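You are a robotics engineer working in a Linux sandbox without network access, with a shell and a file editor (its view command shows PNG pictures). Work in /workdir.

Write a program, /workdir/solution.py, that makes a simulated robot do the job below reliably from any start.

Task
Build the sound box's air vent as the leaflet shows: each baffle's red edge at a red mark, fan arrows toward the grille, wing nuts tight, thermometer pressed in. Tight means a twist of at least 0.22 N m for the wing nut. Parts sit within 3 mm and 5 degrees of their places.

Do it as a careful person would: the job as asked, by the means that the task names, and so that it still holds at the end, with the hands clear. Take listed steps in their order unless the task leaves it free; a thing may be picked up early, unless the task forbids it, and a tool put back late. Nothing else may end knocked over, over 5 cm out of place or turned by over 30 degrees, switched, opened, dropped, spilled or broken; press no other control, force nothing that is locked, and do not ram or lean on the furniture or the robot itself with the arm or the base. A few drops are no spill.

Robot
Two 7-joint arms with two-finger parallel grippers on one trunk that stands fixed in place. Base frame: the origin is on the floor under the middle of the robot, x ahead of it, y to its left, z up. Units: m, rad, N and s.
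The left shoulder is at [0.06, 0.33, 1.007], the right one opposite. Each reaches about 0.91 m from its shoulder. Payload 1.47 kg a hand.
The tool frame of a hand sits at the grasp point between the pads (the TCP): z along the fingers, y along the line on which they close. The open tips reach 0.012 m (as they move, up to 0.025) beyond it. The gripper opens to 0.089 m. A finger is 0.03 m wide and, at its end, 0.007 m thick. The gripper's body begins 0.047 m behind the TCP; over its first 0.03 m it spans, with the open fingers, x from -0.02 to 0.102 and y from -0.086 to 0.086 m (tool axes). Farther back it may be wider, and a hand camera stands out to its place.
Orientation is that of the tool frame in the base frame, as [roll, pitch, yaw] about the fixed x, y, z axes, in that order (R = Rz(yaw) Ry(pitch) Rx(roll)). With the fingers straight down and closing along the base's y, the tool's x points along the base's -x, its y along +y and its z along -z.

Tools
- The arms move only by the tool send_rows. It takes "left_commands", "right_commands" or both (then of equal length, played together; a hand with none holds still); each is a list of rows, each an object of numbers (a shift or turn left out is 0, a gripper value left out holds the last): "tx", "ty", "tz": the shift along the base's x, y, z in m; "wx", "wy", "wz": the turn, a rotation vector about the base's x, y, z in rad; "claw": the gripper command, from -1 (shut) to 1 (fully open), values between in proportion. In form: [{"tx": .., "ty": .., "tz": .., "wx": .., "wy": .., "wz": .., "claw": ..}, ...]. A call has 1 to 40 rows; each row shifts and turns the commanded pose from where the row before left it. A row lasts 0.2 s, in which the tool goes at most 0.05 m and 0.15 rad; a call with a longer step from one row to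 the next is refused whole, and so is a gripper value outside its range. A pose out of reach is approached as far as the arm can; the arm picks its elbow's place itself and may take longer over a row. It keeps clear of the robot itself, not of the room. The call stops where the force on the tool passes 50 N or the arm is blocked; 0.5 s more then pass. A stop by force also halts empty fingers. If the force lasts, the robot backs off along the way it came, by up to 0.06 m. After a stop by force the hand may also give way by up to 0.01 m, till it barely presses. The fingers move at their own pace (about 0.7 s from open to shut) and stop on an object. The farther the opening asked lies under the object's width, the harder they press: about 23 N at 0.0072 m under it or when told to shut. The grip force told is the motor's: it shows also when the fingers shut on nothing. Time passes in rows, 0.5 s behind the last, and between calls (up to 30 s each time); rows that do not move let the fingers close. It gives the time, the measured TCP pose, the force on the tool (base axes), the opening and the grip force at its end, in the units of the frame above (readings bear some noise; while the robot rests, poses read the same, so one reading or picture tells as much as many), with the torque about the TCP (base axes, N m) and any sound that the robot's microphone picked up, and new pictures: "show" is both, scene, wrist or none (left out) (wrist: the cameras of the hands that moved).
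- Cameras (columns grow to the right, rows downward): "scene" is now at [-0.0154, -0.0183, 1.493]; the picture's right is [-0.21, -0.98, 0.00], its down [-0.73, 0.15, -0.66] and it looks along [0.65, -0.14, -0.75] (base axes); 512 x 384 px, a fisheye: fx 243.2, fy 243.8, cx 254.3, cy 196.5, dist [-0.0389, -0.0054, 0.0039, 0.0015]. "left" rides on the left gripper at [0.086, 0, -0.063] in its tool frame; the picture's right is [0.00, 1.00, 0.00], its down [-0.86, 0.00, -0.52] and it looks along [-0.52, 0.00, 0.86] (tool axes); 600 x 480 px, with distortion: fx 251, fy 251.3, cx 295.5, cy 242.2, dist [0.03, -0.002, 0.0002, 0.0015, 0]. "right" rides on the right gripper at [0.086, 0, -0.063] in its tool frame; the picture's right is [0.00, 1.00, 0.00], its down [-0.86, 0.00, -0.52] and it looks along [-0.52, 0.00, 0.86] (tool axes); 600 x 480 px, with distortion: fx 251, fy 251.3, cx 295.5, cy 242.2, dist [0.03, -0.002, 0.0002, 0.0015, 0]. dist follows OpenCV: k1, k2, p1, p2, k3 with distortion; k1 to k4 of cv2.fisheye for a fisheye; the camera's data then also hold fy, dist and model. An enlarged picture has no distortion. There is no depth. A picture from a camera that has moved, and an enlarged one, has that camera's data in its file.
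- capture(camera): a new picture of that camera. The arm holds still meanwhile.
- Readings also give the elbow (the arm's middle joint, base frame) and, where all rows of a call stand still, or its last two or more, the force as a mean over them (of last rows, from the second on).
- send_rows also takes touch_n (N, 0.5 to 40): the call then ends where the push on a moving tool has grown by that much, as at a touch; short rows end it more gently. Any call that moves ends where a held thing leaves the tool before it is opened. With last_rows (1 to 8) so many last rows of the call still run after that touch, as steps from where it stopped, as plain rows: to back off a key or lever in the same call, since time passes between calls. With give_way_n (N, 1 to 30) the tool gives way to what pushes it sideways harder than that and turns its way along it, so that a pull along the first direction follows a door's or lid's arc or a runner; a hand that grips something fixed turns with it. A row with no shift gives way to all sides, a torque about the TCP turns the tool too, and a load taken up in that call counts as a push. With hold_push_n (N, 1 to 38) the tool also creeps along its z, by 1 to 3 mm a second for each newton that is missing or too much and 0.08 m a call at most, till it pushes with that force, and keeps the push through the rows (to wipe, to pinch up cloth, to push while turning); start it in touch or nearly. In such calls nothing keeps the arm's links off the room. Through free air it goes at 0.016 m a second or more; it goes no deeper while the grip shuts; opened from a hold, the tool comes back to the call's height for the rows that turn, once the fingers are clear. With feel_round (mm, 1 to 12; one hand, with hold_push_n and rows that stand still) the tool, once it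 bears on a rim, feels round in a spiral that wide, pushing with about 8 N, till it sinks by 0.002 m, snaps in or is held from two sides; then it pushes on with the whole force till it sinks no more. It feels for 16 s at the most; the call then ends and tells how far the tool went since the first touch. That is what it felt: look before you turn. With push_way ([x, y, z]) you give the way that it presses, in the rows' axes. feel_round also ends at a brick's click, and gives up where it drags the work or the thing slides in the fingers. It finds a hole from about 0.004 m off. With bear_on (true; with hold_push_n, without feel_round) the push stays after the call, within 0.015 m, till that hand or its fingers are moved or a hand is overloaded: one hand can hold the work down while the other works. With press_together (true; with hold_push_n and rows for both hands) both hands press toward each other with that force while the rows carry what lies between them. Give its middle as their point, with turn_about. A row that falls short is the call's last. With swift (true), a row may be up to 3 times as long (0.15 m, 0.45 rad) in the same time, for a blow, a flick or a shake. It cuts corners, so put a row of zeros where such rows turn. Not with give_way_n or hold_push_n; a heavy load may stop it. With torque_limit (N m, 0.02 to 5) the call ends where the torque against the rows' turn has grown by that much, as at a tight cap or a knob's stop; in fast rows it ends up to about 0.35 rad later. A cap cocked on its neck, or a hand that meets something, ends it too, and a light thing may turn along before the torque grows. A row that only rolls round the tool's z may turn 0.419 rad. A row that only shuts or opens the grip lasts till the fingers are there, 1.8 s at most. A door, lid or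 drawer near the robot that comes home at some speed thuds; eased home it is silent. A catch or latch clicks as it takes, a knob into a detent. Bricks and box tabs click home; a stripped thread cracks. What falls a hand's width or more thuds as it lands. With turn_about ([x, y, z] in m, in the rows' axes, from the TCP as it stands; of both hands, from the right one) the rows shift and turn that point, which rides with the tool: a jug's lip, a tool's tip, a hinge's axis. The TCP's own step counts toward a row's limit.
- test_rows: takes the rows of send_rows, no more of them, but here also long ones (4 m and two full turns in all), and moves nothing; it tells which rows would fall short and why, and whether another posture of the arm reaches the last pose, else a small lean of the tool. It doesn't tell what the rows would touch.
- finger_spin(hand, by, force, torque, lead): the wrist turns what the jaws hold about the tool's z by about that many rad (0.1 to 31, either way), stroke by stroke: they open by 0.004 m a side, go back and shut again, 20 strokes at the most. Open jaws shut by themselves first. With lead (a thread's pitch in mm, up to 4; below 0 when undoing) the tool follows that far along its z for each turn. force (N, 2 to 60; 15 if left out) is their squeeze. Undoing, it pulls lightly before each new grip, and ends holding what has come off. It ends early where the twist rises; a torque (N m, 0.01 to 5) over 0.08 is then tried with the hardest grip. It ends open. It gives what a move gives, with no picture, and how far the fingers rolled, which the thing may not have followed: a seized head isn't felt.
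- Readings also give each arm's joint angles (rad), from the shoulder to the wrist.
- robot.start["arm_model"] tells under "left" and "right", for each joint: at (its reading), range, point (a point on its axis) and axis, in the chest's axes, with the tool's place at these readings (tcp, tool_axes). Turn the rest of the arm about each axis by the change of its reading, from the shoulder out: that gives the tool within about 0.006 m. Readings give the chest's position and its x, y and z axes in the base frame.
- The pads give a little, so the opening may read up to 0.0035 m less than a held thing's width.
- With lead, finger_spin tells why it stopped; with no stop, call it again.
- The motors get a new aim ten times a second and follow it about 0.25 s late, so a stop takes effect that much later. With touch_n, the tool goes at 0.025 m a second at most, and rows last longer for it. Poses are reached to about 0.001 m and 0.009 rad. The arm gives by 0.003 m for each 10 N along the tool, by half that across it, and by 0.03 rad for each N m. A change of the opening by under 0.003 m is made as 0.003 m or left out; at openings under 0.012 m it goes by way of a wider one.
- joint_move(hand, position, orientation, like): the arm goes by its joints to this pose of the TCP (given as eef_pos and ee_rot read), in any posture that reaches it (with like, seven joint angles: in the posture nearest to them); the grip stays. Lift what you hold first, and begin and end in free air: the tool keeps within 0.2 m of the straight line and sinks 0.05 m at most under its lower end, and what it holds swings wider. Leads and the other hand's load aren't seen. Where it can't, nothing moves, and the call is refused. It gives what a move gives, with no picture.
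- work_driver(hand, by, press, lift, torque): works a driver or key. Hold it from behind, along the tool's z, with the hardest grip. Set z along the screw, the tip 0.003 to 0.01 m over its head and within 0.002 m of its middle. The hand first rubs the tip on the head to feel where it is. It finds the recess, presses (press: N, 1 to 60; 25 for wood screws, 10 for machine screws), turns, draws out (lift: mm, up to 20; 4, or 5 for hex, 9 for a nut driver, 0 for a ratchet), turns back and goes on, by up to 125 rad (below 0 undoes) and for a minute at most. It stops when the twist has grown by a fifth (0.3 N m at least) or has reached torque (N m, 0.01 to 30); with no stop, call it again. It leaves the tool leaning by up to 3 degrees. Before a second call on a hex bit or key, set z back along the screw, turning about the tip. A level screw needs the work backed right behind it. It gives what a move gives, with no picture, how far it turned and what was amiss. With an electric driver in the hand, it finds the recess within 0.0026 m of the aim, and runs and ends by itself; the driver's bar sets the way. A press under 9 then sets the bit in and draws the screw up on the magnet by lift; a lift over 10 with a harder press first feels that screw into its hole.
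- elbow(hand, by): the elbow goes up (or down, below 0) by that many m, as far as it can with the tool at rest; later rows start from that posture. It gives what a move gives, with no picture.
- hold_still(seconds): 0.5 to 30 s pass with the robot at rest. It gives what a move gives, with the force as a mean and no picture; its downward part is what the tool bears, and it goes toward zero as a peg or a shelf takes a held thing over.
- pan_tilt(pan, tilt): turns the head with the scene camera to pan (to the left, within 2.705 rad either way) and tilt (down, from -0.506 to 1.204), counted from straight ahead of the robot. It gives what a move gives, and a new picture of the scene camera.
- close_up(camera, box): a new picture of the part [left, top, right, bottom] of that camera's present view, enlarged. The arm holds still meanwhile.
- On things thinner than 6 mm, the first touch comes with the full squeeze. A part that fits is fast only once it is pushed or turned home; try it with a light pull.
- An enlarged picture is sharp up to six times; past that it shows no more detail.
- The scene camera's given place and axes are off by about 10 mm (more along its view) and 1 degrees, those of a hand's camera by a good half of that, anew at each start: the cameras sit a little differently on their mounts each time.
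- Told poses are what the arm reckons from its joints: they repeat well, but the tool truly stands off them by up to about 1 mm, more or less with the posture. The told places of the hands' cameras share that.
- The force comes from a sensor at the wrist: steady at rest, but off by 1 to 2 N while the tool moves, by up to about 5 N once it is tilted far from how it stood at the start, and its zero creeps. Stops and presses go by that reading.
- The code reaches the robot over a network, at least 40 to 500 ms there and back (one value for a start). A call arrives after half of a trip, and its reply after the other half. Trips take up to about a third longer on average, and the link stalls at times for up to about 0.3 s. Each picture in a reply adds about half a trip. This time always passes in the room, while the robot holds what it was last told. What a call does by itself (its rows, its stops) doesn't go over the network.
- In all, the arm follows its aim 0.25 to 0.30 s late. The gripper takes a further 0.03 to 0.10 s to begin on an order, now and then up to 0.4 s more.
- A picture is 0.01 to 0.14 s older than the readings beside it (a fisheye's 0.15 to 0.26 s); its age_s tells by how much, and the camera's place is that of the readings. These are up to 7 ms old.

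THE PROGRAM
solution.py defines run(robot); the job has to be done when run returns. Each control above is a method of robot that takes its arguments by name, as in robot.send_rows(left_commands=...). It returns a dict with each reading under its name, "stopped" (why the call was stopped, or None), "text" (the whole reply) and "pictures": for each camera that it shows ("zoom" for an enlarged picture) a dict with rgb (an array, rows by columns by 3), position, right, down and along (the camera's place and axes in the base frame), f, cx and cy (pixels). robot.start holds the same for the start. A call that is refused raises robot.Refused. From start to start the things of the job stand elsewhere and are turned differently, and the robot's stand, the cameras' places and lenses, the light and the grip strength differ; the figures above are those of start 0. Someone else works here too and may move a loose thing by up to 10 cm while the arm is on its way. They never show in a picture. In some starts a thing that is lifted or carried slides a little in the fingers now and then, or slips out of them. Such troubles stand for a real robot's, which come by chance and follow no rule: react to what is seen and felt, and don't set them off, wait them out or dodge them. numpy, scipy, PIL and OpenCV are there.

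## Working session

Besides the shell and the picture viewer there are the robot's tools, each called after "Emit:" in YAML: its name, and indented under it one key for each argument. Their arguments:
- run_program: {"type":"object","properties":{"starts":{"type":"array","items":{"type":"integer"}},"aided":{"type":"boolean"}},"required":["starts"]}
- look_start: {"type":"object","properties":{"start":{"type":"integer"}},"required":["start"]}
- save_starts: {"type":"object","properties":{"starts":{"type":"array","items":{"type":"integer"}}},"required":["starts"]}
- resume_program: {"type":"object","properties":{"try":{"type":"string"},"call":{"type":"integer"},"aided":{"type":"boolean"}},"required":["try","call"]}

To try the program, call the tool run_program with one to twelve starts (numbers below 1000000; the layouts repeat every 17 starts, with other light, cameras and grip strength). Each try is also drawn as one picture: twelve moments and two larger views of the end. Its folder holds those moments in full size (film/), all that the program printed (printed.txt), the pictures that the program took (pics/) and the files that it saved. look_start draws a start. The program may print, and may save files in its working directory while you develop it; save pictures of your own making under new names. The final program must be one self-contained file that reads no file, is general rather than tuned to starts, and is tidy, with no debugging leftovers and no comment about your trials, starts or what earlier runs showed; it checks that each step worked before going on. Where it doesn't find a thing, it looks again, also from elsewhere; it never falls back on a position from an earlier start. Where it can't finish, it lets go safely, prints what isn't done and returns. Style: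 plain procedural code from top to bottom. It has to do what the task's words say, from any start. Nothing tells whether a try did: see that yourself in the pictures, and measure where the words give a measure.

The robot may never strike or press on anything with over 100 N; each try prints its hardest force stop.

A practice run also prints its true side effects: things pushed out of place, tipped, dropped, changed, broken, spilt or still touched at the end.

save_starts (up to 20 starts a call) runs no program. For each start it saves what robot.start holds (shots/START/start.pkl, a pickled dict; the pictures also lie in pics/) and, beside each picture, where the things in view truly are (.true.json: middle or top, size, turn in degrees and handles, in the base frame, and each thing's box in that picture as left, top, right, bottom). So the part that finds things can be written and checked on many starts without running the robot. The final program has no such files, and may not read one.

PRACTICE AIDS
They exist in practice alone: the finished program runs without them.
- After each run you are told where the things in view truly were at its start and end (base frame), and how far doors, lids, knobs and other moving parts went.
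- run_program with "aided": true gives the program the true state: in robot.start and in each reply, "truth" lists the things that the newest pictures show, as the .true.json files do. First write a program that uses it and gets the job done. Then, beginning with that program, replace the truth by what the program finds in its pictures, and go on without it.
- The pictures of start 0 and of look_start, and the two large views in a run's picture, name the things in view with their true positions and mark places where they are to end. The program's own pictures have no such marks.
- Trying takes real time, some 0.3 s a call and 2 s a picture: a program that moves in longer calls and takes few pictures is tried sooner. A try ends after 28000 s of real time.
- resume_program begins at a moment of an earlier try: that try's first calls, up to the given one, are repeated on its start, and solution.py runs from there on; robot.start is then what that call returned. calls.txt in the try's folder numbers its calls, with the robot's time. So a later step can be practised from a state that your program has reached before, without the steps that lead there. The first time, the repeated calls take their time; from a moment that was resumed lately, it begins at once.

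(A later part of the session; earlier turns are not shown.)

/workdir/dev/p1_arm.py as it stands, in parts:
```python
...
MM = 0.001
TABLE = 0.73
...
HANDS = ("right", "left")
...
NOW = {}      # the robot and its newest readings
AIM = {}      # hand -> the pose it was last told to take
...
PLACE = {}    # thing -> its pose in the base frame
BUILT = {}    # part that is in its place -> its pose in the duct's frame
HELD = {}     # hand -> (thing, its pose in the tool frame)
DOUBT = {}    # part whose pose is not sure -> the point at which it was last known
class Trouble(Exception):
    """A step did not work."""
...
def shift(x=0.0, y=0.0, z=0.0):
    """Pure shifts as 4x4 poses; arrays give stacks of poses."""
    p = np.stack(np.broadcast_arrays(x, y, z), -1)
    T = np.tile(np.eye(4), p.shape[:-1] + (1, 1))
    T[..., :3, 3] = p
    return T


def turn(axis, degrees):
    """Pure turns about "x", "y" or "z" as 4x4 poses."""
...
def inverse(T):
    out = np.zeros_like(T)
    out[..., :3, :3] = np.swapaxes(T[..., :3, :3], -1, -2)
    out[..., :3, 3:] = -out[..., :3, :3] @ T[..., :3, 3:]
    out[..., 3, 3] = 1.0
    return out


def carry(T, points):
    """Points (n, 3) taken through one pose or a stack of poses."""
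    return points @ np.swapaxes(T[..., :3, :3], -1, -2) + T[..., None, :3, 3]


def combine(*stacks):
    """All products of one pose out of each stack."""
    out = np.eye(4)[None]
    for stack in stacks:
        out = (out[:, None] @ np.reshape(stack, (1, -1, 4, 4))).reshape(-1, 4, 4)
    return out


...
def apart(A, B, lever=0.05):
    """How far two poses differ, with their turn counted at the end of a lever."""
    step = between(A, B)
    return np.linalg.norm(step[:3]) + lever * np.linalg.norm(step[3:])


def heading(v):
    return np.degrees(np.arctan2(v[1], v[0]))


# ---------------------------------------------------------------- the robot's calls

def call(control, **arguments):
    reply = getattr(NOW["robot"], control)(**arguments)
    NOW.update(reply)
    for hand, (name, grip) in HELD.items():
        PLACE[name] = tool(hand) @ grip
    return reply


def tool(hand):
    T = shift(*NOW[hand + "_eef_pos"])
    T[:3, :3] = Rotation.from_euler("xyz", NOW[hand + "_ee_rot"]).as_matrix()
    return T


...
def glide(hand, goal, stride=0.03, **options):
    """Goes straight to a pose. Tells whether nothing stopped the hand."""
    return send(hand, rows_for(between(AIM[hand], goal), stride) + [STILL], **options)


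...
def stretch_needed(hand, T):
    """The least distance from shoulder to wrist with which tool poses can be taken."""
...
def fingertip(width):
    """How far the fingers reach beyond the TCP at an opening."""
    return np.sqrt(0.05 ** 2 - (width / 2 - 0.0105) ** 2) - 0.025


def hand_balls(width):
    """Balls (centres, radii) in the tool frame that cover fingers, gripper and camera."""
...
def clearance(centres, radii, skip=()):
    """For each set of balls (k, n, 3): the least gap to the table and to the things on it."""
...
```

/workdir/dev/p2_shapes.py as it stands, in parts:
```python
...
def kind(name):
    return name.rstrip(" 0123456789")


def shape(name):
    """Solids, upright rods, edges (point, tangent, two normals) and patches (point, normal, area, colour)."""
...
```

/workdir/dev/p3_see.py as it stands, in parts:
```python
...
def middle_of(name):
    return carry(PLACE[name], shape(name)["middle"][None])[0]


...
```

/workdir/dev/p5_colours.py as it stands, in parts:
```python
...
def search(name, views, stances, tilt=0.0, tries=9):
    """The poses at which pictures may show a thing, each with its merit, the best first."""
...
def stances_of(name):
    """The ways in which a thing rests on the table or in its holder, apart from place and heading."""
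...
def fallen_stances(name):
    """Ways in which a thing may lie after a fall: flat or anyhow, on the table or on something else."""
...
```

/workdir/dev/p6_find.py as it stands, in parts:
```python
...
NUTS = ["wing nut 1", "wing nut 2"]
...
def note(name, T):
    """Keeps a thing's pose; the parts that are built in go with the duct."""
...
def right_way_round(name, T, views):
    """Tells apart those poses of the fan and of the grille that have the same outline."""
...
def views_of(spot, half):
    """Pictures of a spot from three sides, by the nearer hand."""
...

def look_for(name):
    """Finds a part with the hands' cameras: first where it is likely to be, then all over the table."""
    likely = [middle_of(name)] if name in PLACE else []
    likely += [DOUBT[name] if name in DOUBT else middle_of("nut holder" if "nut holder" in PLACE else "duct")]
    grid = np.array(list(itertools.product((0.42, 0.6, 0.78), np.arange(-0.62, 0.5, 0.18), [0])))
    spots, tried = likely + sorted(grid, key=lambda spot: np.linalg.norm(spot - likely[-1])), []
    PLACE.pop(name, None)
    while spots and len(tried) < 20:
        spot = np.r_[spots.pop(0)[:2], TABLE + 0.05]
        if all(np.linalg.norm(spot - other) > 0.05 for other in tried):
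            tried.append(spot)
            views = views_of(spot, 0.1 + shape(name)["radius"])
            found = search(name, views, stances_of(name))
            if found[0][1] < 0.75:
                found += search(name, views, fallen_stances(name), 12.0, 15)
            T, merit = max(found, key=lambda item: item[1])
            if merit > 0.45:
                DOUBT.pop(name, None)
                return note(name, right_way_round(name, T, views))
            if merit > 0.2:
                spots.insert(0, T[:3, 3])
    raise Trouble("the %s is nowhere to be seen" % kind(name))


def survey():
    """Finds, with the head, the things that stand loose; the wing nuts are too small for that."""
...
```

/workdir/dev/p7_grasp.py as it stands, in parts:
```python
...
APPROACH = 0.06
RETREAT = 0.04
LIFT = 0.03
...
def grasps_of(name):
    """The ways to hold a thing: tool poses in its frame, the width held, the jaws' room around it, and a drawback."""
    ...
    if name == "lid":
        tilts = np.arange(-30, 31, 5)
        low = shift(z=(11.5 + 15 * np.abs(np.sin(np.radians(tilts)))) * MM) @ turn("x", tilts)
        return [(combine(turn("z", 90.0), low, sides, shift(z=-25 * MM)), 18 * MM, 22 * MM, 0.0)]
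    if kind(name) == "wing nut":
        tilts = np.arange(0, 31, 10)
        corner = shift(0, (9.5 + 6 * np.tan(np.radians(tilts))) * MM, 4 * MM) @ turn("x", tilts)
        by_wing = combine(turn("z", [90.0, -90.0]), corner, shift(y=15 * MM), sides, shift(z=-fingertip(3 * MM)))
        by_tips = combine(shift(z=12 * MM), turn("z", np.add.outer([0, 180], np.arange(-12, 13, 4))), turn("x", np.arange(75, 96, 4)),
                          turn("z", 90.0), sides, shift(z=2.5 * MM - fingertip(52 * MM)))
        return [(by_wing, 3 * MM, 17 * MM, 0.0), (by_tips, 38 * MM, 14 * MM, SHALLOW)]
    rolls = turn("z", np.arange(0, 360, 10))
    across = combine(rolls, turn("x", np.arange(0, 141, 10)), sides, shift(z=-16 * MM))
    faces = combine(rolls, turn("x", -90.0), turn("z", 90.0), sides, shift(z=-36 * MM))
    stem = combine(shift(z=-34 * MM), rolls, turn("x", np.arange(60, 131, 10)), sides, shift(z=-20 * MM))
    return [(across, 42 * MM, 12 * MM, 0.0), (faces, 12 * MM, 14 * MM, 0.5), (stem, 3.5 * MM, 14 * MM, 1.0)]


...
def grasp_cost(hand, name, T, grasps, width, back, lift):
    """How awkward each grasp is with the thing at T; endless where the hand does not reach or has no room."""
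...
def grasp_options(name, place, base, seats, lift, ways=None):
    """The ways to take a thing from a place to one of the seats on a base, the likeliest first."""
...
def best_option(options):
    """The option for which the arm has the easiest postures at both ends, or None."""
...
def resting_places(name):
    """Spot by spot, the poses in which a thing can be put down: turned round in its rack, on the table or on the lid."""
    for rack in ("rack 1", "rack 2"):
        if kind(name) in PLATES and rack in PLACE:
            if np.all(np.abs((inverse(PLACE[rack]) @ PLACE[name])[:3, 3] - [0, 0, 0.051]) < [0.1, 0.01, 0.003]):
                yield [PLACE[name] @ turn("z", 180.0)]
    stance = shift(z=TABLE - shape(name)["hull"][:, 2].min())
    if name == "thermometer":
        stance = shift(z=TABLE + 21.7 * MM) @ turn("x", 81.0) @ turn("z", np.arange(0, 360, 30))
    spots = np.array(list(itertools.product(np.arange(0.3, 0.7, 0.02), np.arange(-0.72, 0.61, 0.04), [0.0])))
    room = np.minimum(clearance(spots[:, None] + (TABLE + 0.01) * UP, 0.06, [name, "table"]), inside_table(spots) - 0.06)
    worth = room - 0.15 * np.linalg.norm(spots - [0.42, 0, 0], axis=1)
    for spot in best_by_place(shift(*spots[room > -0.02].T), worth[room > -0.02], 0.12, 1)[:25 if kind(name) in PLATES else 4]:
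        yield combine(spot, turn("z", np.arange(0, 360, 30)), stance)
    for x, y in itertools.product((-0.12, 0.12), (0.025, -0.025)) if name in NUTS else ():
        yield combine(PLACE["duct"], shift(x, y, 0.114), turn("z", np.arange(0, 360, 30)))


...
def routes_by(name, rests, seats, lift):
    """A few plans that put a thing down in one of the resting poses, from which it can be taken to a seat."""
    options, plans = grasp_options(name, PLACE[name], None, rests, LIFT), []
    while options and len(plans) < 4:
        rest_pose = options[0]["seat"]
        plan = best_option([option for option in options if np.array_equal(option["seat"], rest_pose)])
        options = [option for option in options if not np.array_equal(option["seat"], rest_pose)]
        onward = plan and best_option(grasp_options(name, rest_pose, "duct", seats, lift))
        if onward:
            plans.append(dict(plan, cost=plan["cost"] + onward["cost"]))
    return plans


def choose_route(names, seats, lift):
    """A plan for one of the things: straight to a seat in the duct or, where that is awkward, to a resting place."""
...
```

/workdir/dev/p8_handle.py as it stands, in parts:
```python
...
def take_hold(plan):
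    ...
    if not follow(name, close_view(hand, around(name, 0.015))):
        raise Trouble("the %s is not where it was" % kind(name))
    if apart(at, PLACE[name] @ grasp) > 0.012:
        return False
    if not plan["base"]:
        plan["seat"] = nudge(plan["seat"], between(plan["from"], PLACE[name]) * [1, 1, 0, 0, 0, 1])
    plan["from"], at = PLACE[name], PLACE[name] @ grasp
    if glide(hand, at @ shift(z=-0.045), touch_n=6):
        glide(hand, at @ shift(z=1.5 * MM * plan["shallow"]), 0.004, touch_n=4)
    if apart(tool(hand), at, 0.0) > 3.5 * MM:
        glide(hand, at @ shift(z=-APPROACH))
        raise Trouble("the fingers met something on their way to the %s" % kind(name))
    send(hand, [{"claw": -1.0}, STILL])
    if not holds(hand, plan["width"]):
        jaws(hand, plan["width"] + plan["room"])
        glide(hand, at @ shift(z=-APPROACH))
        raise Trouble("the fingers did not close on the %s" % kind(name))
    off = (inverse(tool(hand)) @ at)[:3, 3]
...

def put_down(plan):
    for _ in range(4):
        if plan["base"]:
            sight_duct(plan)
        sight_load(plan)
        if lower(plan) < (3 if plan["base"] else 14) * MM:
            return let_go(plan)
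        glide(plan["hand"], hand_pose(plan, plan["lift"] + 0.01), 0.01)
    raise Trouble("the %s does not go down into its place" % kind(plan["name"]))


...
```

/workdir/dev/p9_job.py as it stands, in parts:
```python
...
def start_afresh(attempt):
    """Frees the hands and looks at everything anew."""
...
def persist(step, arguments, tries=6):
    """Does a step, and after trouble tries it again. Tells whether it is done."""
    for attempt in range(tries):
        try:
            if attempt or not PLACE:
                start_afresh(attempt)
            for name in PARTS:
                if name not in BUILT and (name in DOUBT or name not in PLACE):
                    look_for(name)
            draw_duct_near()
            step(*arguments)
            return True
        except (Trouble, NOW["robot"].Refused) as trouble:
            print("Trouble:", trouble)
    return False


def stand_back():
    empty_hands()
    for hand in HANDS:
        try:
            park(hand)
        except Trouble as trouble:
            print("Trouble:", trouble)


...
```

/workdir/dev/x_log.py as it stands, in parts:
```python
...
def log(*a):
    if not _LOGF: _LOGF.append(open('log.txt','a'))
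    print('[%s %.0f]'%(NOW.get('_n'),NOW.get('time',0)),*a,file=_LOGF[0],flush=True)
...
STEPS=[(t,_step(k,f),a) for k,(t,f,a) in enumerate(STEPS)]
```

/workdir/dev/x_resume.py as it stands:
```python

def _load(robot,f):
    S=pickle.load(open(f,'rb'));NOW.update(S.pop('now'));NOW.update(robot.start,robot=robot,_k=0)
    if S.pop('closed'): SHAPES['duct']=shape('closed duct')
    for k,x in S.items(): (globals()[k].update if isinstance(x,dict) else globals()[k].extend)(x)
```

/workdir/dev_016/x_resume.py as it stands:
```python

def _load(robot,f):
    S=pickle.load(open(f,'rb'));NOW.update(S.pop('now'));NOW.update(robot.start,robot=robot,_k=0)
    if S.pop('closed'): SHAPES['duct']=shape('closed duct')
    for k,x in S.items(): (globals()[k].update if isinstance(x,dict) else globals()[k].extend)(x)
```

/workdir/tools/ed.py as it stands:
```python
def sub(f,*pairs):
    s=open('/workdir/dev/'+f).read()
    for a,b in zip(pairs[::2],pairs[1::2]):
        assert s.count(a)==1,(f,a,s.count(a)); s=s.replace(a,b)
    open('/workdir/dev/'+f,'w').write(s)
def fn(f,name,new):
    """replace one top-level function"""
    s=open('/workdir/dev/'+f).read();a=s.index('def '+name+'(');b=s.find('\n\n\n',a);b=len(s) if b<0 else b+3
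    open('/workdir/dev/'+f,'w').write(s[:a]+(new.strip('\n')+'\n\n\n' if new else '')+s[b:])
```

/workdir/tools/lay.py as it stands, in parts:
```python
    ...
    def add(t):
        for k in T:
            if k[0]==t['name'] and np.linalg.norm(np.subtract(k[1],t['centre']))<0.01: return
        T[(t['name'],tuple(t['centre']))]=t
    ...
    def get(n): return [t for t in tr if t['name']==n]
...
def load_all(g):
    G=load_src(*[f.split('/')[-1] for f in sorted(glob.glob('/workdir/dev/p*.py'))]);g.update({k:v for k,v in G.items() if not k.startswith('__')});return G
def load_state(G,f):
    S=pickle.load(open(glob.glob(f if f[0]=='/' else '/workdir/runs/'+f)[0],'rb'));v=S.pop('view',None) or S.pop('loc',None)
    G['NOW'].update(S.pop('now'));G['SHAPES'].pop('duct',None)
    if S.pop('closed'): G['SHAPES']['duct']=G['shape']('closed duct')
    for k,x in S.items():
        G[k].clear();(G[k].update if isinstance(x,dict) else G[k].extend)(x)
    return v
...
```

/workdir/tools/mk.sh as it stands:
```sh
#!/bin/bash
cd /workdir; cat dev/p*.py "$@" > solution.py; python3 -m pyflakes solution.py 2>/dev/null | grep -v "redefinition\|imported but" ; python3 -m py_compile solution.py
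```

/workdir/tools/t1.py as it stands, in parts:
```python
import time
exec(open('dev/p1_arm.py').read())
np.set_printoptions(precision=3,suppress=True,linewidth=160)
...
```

```bash
cd /workdir; cat > /tmp/e.py <<'EOF'
import sys;sys.path.insert(0,'tools')
from ed import *
sub('dev/p1_arm.py','''        PLACE[name] = tool(hand) @ grip
    return reply''','''        PLACE[name] = tool(hand) @ grip
        if "left the tool" in str(reply["stopped"]):
            AIM[hand] = tool(hand)
            raise Trouble("the %s slipped out of the fingers" % kind(name))
    return reply''')
fn('dev/p6_find.py','look_for','''def look_for(name):
    """Finds a part with the hands' cameras: first where it is likely to be, then all over the table."""
    likely = [middle_of(name)] if name in PLACE else []
    likely += [DOUBT[name] if name in DOUBT else middle_of("nut holder" if "nut holder" in PLACE else "duct")]
    grid = np.array(list(itertools.product((0.42, 0.6, 0.78), np.arange(-0.62, 0.5, 0.18), [0])))
    spots, tried, most = likely + sorted(grid, key=lambda spot: np.linalg.norm(spot - likely[-1])), [], 0.0
    PLACE.pop(name, None)
    while spots and len(tried) < 20 and most < 0.62 - 0.01 * len(tried):
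        spot = np.r_[spots.pop(0)[:2], TABLE + 0.05]
        if all(np.linalg.norm(spot - other) > 0.05 for other in tried):
            tried.append(spot)
            views = views_of(spot, 0.1 + shape(name)["radius"])
            found = search(name, views, stances_of(name))
            if found[0][1] < 0.7:
                found += search(name, views, fallen_stances(name), 12.0, 15)
            T, merit = max(found, key=lambda item: item[1])
            if merit > most:
                best, most = right_way_round(name, T, views), merit
            if merit > 0.2:
                spots.insert(0, T[:3, 3])
    if most < 0.42:
        raise Trouble("the %s is nowhere to be seen" % kind(name))
    DOUBT.pop(name, None)
    note(name, best)
''')
sub('dev/p7_grasp.py','''        by_tips = combine(shift(z=12 * MM), turn("z", np.add.outer([0, 180], np.arange(-12, 13, 4))), turn("x", np.arange(75, 96, 4)),
                          turn("z", 90.0), sides, shift(z=2.5 * MM - fingertip(52 * MM)))
''','''        by_tips = combine(shift(z=15 * MM), turn("z", [0.0, 180.0]), turn("x", [-112.0, -107.0]), shift(y=-7 * MM),
                          turn("z", 90.0), sides, shift(z=-2.5 * MM - fingertip(52 * MM)))
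''','''        yield combine(PLACE["duct"], shift(x, y, 0.114), turn("z", np.arange(0, 360, 30)))''',
'''        yield combine(PLACE["duct"], shift(x, y, 0.12), turn("z", np.arange(0, 360, 30)), turn("x", [25.0, -25.0]))''')
sub('dev/p8_handle.py','''        glide(hand, at @ shift(z=1.5 * MM * plan["shallow"]), 0.004, touch_n=4)
    if apart(tool(hand), at, 0.0) > 3.5 * MM:''','''        glide(hand, at @ shift(z=5 * MM * plan["shallow"]), 0.004, touch_n=4)
    if (inverse(tool(hand)) @ at)[2, 3] > 3.5 * MM:''',
'''            put_down(plan)
    raise Trouble("the %s could not be taken''','''            put_down(plan)
            if plan["shallow"]:
                look_for(plan["name"])
    raise Trouble("the %s could not be taken''')
fn('dev/p9_job.py','stand_back','''def stand_back():
    for step, arguments in [(empty_hands, ())] * 2 + [(park, (hand,)) for hand in HANDS]:
        try:
            step(*arguments)
        except (Trouble, NOW["robot"].Refused) as trouble:
            print("Trouble:", trouble)
''')
EOF
python3 /tmp/e.py; cat > /tmp/t.py <<'EOF'
import sys,time;sys.path.insert(0,'tools')
from lay import *
G=load_all(globals())
load_state(G,'020_start43/step8_326.pkl')
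rng=np.random.default_rng(1)
top=shift(-.187,0,.12)@turn('z',np.arange(0,360,30))
for k in range(12):
    p=rng.uniform([.35,-.6],[.8,.3]);T=shift(*p,TABLE+.0068)@turn('z',rng.uniform(0,360))@turn('x',112.)
    if clearance(T[None,None,:3,3],.02,['table','wing nut 1'])[0]<0: continue
    PLACE['wing nut 1']=T;t=time.time()
    try:
        P=choose_route(['wing nut 1'],top,.03);print(np.round(p,2),P['hand'],P['base'],round(P['cost'],1),np.round(P['seat'][:3,3],3),np.round((P['seat']@P['grasp'])[:3,2],2),time.time()-t)
    except Trouble as e: print(np.round(p,2),e,clearance(T[None,None,:3,3],.0,['table','wing nut 1']),time.time()-t)
EOF
OMP_NUM_THREADS=1 python3 /tmp/t.py
```

```text
[0.58 0.26] no hand can bring the wing nut to its place [0.05] 0.11200785636901855
[0.36 0.08] no hand can bring the wing nut to its place [0.05] 0.1206674575805664
[0.5  0.11] no hand can bring the wing nut to its place [0.05] 0.11250686645507812
[ 0.55 -0.48] no hand can bring the wing nut to its place [0.05] 0.10101819038391113
[ 0.44 -0.36] no hand can bring the wing nut to its place [0.05] 0.11666202545166016
[ 0.48 -0.16] no hand can bring the wing nut to its place [0.05] 0.10415959358215332
[ 0.47 -0.46] no hand can bring the wing nut to its place [0.05] 0.08080887794494629
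[ 0.58 -0.5 ] no hand can bring the wing nut to its place [0.05] 0.11670327186584473Traceback (most recent call last):
  File "/tmp/e.py", line 3, in <module>
    sub('dev/p1_arm.py','''        PLACE[name] = tool(hand) @ grip
    ~~~^^^^^^^^^^^^^^^^^^^^^^^^^^^^^^^^^^^^^^^^^^^^^^^^^^^^^^^^^^^
        return reply''','''        PLACE[name] = tool(hand) @ grip
        ^^^^^^^^^^^^^^^^^^^^^^^^^^^^^^^^^^^^^^^^^^^^^^^^^^^^^^^^^^
    ...<2 lines>...
                raise Trouble("the %s slipped out of the fingers" % kind(name))
                ^^^^^^^^^^^^^^^^^^^^^^^^^^^^^^^^^^^^^^^^^^^^^^^^^^^^^^^^^^^^^^^
        return reply''')
        ^^^^^^^^^^^^^^^^
  File "/workdir/tools/ed.py", line 2, in sub
    s=open('/workdir/dev/'+f).read()
      ~~~~^^^^^^^^^^^^^^^^^^^
FileNotFoundError: [Errno 2] No such file or directory: '/workdir/dev/dev/p1_arm.py'
```

```bash
cd /workdir; sed -i "s#'dev/p#'p#g" /tmp/e.py; python3 /tmp/e.py; OMP_NUM_THREADS=1 python3 /tmp/t.py
```

```text
[0.58 0.26] no hand can bring the wing nut to its place [0.05] 0.09852004051208496
[0.36 0.08] no hand can bring the wing nut to its place [0.05] 0.4142313003540039
[0.5  0.11] no hand can bring the wing nut to its place [0.05] 0.3954758644104004
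[ 0.55 -0.48] no hand can bring the wing nut to its place [0.05] 0.09459710121154785
[ 0.44 -0.36] no hand can bring the wing nut to its place [0.05] 0.21745634078979492
[ 0.48 -0.16] no hand can bring the wing nut to its place [0.05] 0.4324812889099121
[ 0.47 -0.46] no hand can bring the wing nut to its place [0.05] 0.23120331764221191
[ 0.58 -0.5 ] no hand can bring the wing nut to its place [0.05] 0.23305273056030273
```

```bash
cd /workdir; cat > /tmp/t2.py <<'EOF'
import sys,time;sys.path.insert(0,'tools')
from lay import *
np.set_printoptions(suppress=True,precision=3,linewidth=200)
G=load_all(globals())
load_state(G,'020_start43/step8_326.pkl')
name='wing nut 1'
T=PLACE[name]=shift(.44,-.36,TABLE+.0068)@turn('z',30.)@turn('x',112.)
g,w,room,_=grasps_of(name)[1]
print(PLACE['duct'][:3,3])
for a in T@g: print(a[:3,3]-T[:3,3],a[:3,2],a[:3,0],(a@shift(z=fingertip(.052)))[2,3]-TABLE)
print(grasp_cost('right',name,T,g,w+room,APPROACH,LIFT))
for rests in list(resting_places(name))[-4:]:
    c=np.array([grasp_cost('right',name,s,g,w+.01,RETREAT,LIFT) for s in rests]);print(np.isfinite(c).sum(),c.min())
    for s in rests[:2]: print((s@g)[:,2,2],(s@g)[:,2,0],clearance(carry(s@g,hand_balls(.048)[0]),hand_balls(.048)[1],[name]))
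    o=grasp_options(name,T,None,rests,LIFT);print(len(o),best_option(o) is not None)
EOF
OMP_NUM_THREADS=1 python3 /tmp/t2.py
```

```text
[0.708 0.012 0.73 ]
[ 0.01  -0.018  0.019] [-0.  0. -1.] [-0.866 -0.5    0.   ] 0.003680901098761402
[ 0.01  -0.018  0.019] [ 0. -0. -1.] [0.866 0.5   0.   ] 0.003680901098761402
[ 0.012 -0.02   0.019] [-0.044  0.075 -0.996] [-0.866 -0.5    0.   ] 0.003061297644757044
[ 0.012 -0.02   0.019] [-0.044  0.075 -0.996] [0.866 0.5   0.   ] 0.003061297644757044
[ 0.001 -0.001 -0.028] [ 0.347 -0.602  0.719] [ 0.866  0.5   -0.   ] -0.005480056995298299
[ 0.001 -0.001 -0.028] [ 0.347 -0.602  0.719] [-0.866 -0.5    0.   ] -0.005480056995298299
[ 0.002 -0.003 -0.029] [ 0.315 -0.545  0.777] [ 0.866  0.5   -0.   ] -0.005167206542229907
[ 0.002 -0.003 -0.029] [ 0.315 -0.545  0.777] [-0.866 -0.5    0.   ] -0.005167206542229907
[0.139 0.139   inf   inf   inf   inf   inf   inf]
0 inf
[-0.049 -0.049 -0.136 -0.136  0.729  0.729  0.667  0.667] [ 0.001 -0.001  0.001 -0.001 -0.001  0.001 -0.001  0.001] [-0.009 -0.009 -0.008 -0.008 -0.065 -0.065 -0.064 -0.064]
[ 0.733  0.733  0.671  0.671 -0.055 -0.055 -0.142 -0.142] [ 0.001 -0.001  0.001 -0.001 -0.001  0.001 -0.001  0.001] [-0.055 -0.055 -0.042 -0.042 -0.029 -0.029 -0.023 -0.023]
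0 False
0 inf
[-0.049 -0.049 -0.136 -0.136  0.729  0.729  0.667  0.667] [ 0.001 -0.001  0.001 -0.001 -0.001  0.001 -0.001  0.001] [-0.029 -0.029 -0.023 -0.023 -0.054 -0.054 -0.041 -0.041]
[ 0.733  0.733  0.671  0.671 -0.055 -0.055 -0.142 -0.142] [ 0.001 -0.001  0.001 -0.001 -0.001  0.001 -0.001  0.001] [-0.065 -0.065 -0.064 -0.064 -0.009 -0.009 -0.008 -0.008]
0 False
0 inf
[-0.049 -0.049 -0.136 -0.136  0.729  0.729  0.667  0.667] [ 0.001 -0.001  0.001 -0.001 -0.001  0.001 -0.001  0.001] [-0.009 -0.009 -0.008 -0.008 -0.065 -0.065 -0.064 -0.064]
[ 0.733  0.733  0.671  0.671 -0.055 -0.055 -0.142 -0.142] [ 0.001 -0.001  0.001 -0.001 -0.001  0.001 -0.001  0.001] [-0.055 -0.055 -0.042 -0.042 -0.029 -0.029 -0.023 -0.023]
0 False
0 inf
[-0.049 -0.049 -0.136 -0.136  0.729  0.729  0.667  0.667] [ 0.001 -0.001  0.001 -0.001 -0.001  0.001 -0.001  0.001] [-0.029 -0.029 -0.023 -0.023 -0.054 -0.054 -0.041 -0.041]
[ 0.733  0.733  0.671  0.671 -0.055 -0.055 -0.142 -0.142] [ 0.001 -0.001  0.001 -0.001 -0.001  0.001 -0.001  0.001] [-0.065 -0.065 -0.064 -0.064 -0.009 -0.009 -0.008 -0.008]
0 False
```

```bash
cd /workdir; python3 - <<'EOF'
import sys;sys.path.insert(0,'tools')
from ed import *
sub('p7_grasp.py','''                          turn("z", 90.0), sides, shift(z=-2.5 * MM''','''                          sides, shift(z=-2.5 * MM''')
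EOF
OMP_NUM_THREADS=1 python3 /tmp/t2.py | tail -17 | cut -c1-250;  OMP_NUM_THREADS=1 python3 /tmp/t.py
```

```text
[0.139 0.139 0.245 0.288   inf   inf   inf   inf]
38 4.720408120450392
[-0.049 -0.049 -0.136 -0.136  0.729  0.729  0.667  0.667] [-0.999  0.999 -0.991  0.991 -0.684  0.684 -0.745  0.745] [ 0.012  0.012  0.012  0.012 -0.054 -0.054 -0.041 -0.041]
[ 0.733  0.733  0.671  0.671 -0.055 -0.055 -0.142 -0.142] [-0.68   0.68  -0.741  0.741 -0.998  0.998 -0.99   0.99 ] [-0.055 -0.055 -0.042 -0.042  0.001  0.007  0.008  0.012]
19 True
10 4.72744243037879
[-0.049 -0.049 -0.136 -0.136  0.729  0.729  0.667  0.667] [-0.999  0.999 -0.991  0.991 -0.684  0.684 -0.745  0.745] [ 0.001  0.007  0.008  0.012 -0.054 -0.054 -0.041 -0.041]
[ 0.733  0.733  0.671  0.671 -0.055 -0.055 -0.142 -0.142] [-0.68   0.68  -0.741  0.741 -0.998  0.998 -0.99   0.99 ] [-0.055 -0.055 -0.042 -0.042  0.011  0.011  0.012  0.012]
5 True
16 4.726043606719154
[-0.049 -0.049 -0.136 -0.136  0.729  0.729  0.667  0.667] [-0.999  0.999 -0.991  0.991 -0.684  0.684 -0.745  0.745] [ 0.012  0.012  0.012  0.012 -0.054 -0.054 -0.041 -0.041]
[ 0.733  0.733  0.671  0.671 -0.055 -0.055 -0.142 -0.142] [-0.68   0.68  -0.741  0.741 -0.998  0.998 -0.99   0.99 ] [-0.055 -0.055 -0.042 -0.042  0.001  0.007  0.008  0.012]
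8 True
6 4.72744243037879
[-0.049 -0.049 -0.136 -0.136  0.729  0.729  0.667  0.667] [-0.999  0.999 -0.991  0.991 -0.684  0.684 -0.745  0.745] [ 0.001  0.007  0.008  0.012 -0.054 -0.054 -0.041 -0.041]
[ 0.733  0.733  0.671  0.671 -0.055 -0.055 -0.142 -0.142] [-0.68   0.68  -0.741  0.741 -0.998  0.998 -0.99   0.99 ] [-0.055 -0.055 -0.042 -0.042  0.012  0.012  0.012  0.012]
3 True
[0.58 0.26] no hand can bring the wing nut to its place [0.05] 0.09040069580078125
[0.36 0.08] left None 8.9 [0.681 0.132 0.85 ] [ 0.01 -0.99 -0.14] 3.1872010231018066
[0.5  0.11] left None 8.8 [0.681 0.132 0.85 ] [ 0.01 -0.99 -0.14] 3.3857710361480713
[ 0.55 -0.48] no hand can bring the wing nut to its place [0.05] 1.740119457244873
[ 0.44 -0.36] no hand can bring the wing nut to its place [0.05] 2.017099142074585
[ 0.48 -0.16] left None 9.1 [0.681 0.132 0.85 ] [ 0.01 -1.   -0.05] 2.951613187789917
[ 0.47 -0.46] no hand can bring the wing nut to its place [0.05] 1.5389728546142578
[ 0.58 -0.5 ] no hand can bring the wing nut to its place [0.05] 1.4367313385009766
```

```bash
cd /workdir; cat > /tmp/t2.py <<'EOF'
import sys,time;sys.path.insert(0,'tools')
from lay import *
np.set_printoptions(suppress=True,precision=3,linewidth=200)
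G=load_all(globals())
load_state(G,'020_start43/step8_326.pkl')
name='wing nut 1';top=shift(-.187,0,.12)@turn('z',np.arange(0,360,30))
T=PLACE[name]=shift(.44,-.36,TABLE+.0068)@turn('z',30.)@turn('x',112.)
g,w,room,_=grasps_of(name)[0];g=g[g[:,2,2]<-.999]
for rests in list(resting_places(name))[-4:]:
    o=grasp_options(name,T,None,rests,LIFT)
    for p in o[::3]:
        s=p['seat'];print(p['hand'],s[:3,3],s[:3,2],grasp_cost('right',name,s,g,w+room,APPROACH,LIFT),stretch_needed('right',s@g),clearance(carry(s@g,hand_balls(.02)[0]),hand_balls(.02)[1],[name]))
EOF
OMP_NUM_THREADS=1 python3 /tmp/t2.py
```

```text
right [ 0.683 -0.108  0.85 ] [-0.005  0.423  0.906] [inf inf inf inf] [0.663 0.663 0.621 0.621] [0.003 0.003 0.003 0.003]
right [ 0.683 -0.108  0.85 ] [ 0.365 -0.209  0.908] [inf inf inf inf] [0.663 0.663 0.695 0.695] [0.003 0.003 0.003 0.003]
right [ 0.683 -0.108  0.85 ] [ 0.365 -0.209  0.908] [inf inf inf inf] [0.663 0.663 0.695 0.695] [0.003 0.003 0.003 0.003]
right [ 0.683 -0.108  0.85 ] [0.206 0.368 0.907] [inf inf inf inf] [0.705 0.705 0.678 0.678] [0.003 0.003 0.003 0.003]
right [ 0.683 -0.108  0.85 ] [ 0.365 -0.209  0.908] [inf inf inf inf] [0.663 0.663 0.695 0.695] [0.003 0.003 0.003 0.003]
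right [ 0.683 -0.108  0.85 ] [0.362 0.214 0.907] [inf inf inf inf] [0.721 0.721 0.713 0.713] [0.003 0.003 0.003 0.003]
right [ 0.683 -0.108  0.85 ] [-0.005  0.423  0.906] [inf inf inf inf] [0.663 0.663 0.621 0.621] [0.003 0.003 0.003 0.003]
right [ 0.733 -0.108  0.85 ] [0.42  0.003 0.908] [inf inf inf inf] [0.754 0.754 0.766 0.766] [0.003 0.003 0.003 0.003]
right [ 0.733 -0.108  0.85 ] [0.42  0.003 0.908] [inf inf inf inf] [0.754 0.754 0.766 0.766] [0.003 0.003 0.003 0.003]
right [0.681 0.132 0.85 ] [0.362 0.214 0.907] [inf inf inf inf] [0.828 0.828 0.832 0.832] [0.003 0.003 0.003 0.003]
right [0.681 0.132 0.85 ] [0.42  0.003 0.908] [inf inf inf inf] [0.796 0.796 0.821 0.821] [0.003 0.003 0.003 0.003]
right [0.681 0.132 0.85 ] [0.362 0.214 0.907] [inf inf inf inf] [0.828 0.828 0.832 0.832] [0.003 0.003 0.003 0.003]
right [0.731 0.132 0.85 ] [0.42  0.003 0.908] [inf inf inf inf] [0.839 0.839 0.863 0.863] [0.003 0.003 0.003 0.003]
```

```bash
cd /workdir; python3 - <<'EOF'
import sys;sys.path.insert(0,'tools')
from ed import *
sub('p1_arm.py','''    return np.degrees(np.arctan2(v[1], v[0]))
''','''    return np.degrees(np.arctan2(v[1], v[0]))


def upright(T):
    return shift(*T[:3, 3]) @ turn("z", heading(T[:, 0]))
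''')
sub('p7_grasp.py','''itertools.product((-0.12, 0.12), (0.025, -0.025))''','''itertools.product((-0.14, 0.14), (0.025, -0.025))''','shift(x, y, 0.12), turn','shift(x, y, 0.117), turn',
'''        onward = plan and best_option(grasp_options(name, rest_pose, "duct", seats, lift))''','''        settled = upright(rest_pose) if name in NUTS else rest_pose
        onward = plan and best_option(grasp_options(name, settled, "duct", seats, lift))''')
EOF
OMP_NUM_THREADS=1 python3 /tmp/t.py
```

```text
[0.58 0.26] no hand can bring the wing nut to its place [0.05] 0.07680916786193848
[0.36 0.08] right None 7.9 [ 0.683 -0.128  0.847] [-0.01  0.99 -0.14] 1.2458126544952393
[0.5  0.11] right None 8.0 [ 0.683 -0.128  0.847] [-0.01  1.   -0.05] 1.253312110900879
[ 0.55 -0.48] right None 7.9 [ 0.683 -0.128  0.847] [-0.01  0.99 -0.14] 0.86000657081604
[ 0.44 -0.36] right None 8.6 [ 0.683 -0.128  0.847] [-0.01  0.99 -0.14] 1.005030632019043
[ 0.48 -0.16] right None 8.0 [ 0.683 -0.128  0.847] [-0.01  0.99 -0.14] 1.0845856666564941
[ 0.47 -0.46] right None 8.0 [ 0.683 -0.128  0.847] [-0.01  0.99 -0.14] 0.8948543071746826
[ 0.58 -0.5 ] right None 7.9 [ 0.683 -0.128  0.847] [-0.01  0.99 -0.14] 0.8378987312316895
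```

```bash
cd /workdir; ls runs/017_start2; tail -3 runs/017_start2/calls.txt | cut -c1-200; cat > /tmp/xr.py <<'EOT'
def run(robot):
    _load(robot,'/workdir/runs/017_start2/end.pkl')
    NOW["calibrated"]=True
    log(list(PLACE),list(BUILT),list(HELD),list(DOUBT))
    for n in ('filter','fan','grille'):
        if n in PLACE: DOUBT[n]=PLACE.pop(n)[:3,3]
    start_afresh(1)
    for t,f,a in STEPS[:3]:
        if not persist(f,a,3): break
    stand_back()
EOT
python3 -c "
import pickle,numpy as np
S=pickle.load(open('runs/017_start2/end.pkl','rb'));print({k:np.round(v[:3,3],3) for k,v in S['PLACE'].items()},S.get('DOUBT'),S.keys());print([(t['name'],t['centre'],t['tilt']) for t in S['now']['truth']])"; tools/mk.sh dev/x_log.py dev/x_resume.py /tmp/xr.py
```

```text
calls.txt
end.pkl
film
film.png
log.txt
pics
printed.txt
solution.py
views
205 371.7 s send_rows
206 372.7 s send_rows
207 374.2 s send_rows
{'duct': array([ 0.644, -0.036,  0.73 ]), 'leaflet': array([0.875, 0.049, 0.867]), 'lid': array([ 0.434, -0.01 ,  0.73 ]), 'nut holder': array([ 0.651, -0.375,  0.729]), 'rack 1': array([ 0.523, -0.391,  0.729]), 'rack 2': array([0.517, 0.322, 0.729]), 'baffle 1': array([0.488, 0.253, 0.78 ]), 'baffle 2': array([0.507, 0.299, 0.78 ]), 'baffle 3': array([0.527, 0.345, 0.78 ]), 'baffle 4': array([0.547, 0.391, 0.78 ]), 'thermometer': array([ 0.807, -0.28 ,  0.752]), 'wing nut 1': array([ 0.656, -0.315,  0.79 ]), 'wing nut 2': array([ 0.65 , -0.369,  0.79 ]), 'filter': array([ 0.69 , -0.597,  0.737]), 'fan': array([ 0.56 , -0.613,  0.743]), 'grille': array([ 0.425, -0.606,  0.734])} None dict_keys(['AIM', 'LENS', 'MOUNT', 'PLACE', 'BUILT', 'HELD', 'TABLE_COLOUR', 'TABLE_RIM', 'now', 'closed'])
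[('plywood duct', [0.645, -0.036, 0.79], 0), ('green grille', [0.425, -0.606, 0.733], 90), ('fan', [0.56, -0.613, 0.742], 90), ('baffle board', [0.548, 0.39, 0.781], 0), ('baffle board', [0.528, 0.344, 0.781], 0), ('baffle board', [0.508, 0.299, 0.781], 0), ('baffle board', [0.488, 0.253, 0.781], 0), ('dust filter', [0.691, -0.598, 0.737], 90), ('duct lid', [0.435, -0.01, 0.746], 0), ('wing nut', [0.65, -0.37, 0.799], 0), ('dial thermometer', [0.8, -0.312, 0.742], 73), ('fan holder', [0.522, -0.39, 0.741], 0), ('wing nut holder', [0.65, -0.374, 0.762], 0)]
```

Emit:
resume_program:
  try: "runs/017_start2"
  call: 207
  aided: true

```text
start 2: the program ran to its end; ended at 1043 s after 248 calls; force stops 0; side effects: none; picture: runs/021_start2/film.png
truly, at the start (base frame, m): plywood duct middle [0.645, -0.036, 0.79], turned -104.0 degrees; green grille middle [0.522, -0.385, 0.781], turned -95.0 degrees; fan middle [0.516, -0.45, 0.78], turned 85.0 degrees; baffle board middle [0.548, 0.39, 0.781], turned -114.0 degrees; baffle board middle [0.528, 0.344, 0.781], turned -114.0 degrees; baffle board middle [0.508, 0.299, 0.781], turned -114.0 degrees; baffle board middle [0.488, 0.253, 0.781], turned -114.0 degrees; dust filter middle [0.528, -0.326, 0.781], turned -95.0 degrees; duct lid middle [0.435, -0.01, 0.746], turned -90.0 degrees; wing nut middle [0.65, -0.37, 0.799], turned -6.0 degrees; dial thermometer middle [0.8, -0.312, 0.742], turned 174.0 degrees; baffle holder middle [0.518, 0.321, 0.741], turned -114.0 degrees
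truly, at the end (base frame, m): plywood duct middle [0.645, -0.036, 0.79], turned -104.0 degrees; green grille middle [0.546, -0.001, 0.733], turned -47.0 degrees; fan middle [0.672, 0.068, 0.785], turned -104.0 degrees; baffle board middle [0.548, 0.39, 0.781], turned -114.0 degrees; baffle board middle [0.528, 0.344, 0.781], turned -114.0 degrees; baffle board middle [0.508, 0.299, 0.781], turned -114.0 degrees; baffle board middle [0.488, 0.253, 0.781], turned -114.0 degrees; dust filter middle [0.611, -0.168, 0.786], turned 76.0 degrees; duct lid middle [0.433, -0.01, 0.746], turned -90.0 degrees; wing nut middle [0.657, -0.315, 0.799], turned -6.0 degrees; wing nut middle [0.65, -0.37, 0.799], turned -6.0 degrees; dial thermometer middle [0.8, -0.312, 0.742], turned 174.0 degrees; fan holder middle [0.522, -0.39, 0.741], turned -95.0 degrees
Trouble: no hand can bring the grille to its place
Trouble: no hand can bring the grille to its place
Trouble: no hand can bring the grille to its place
```

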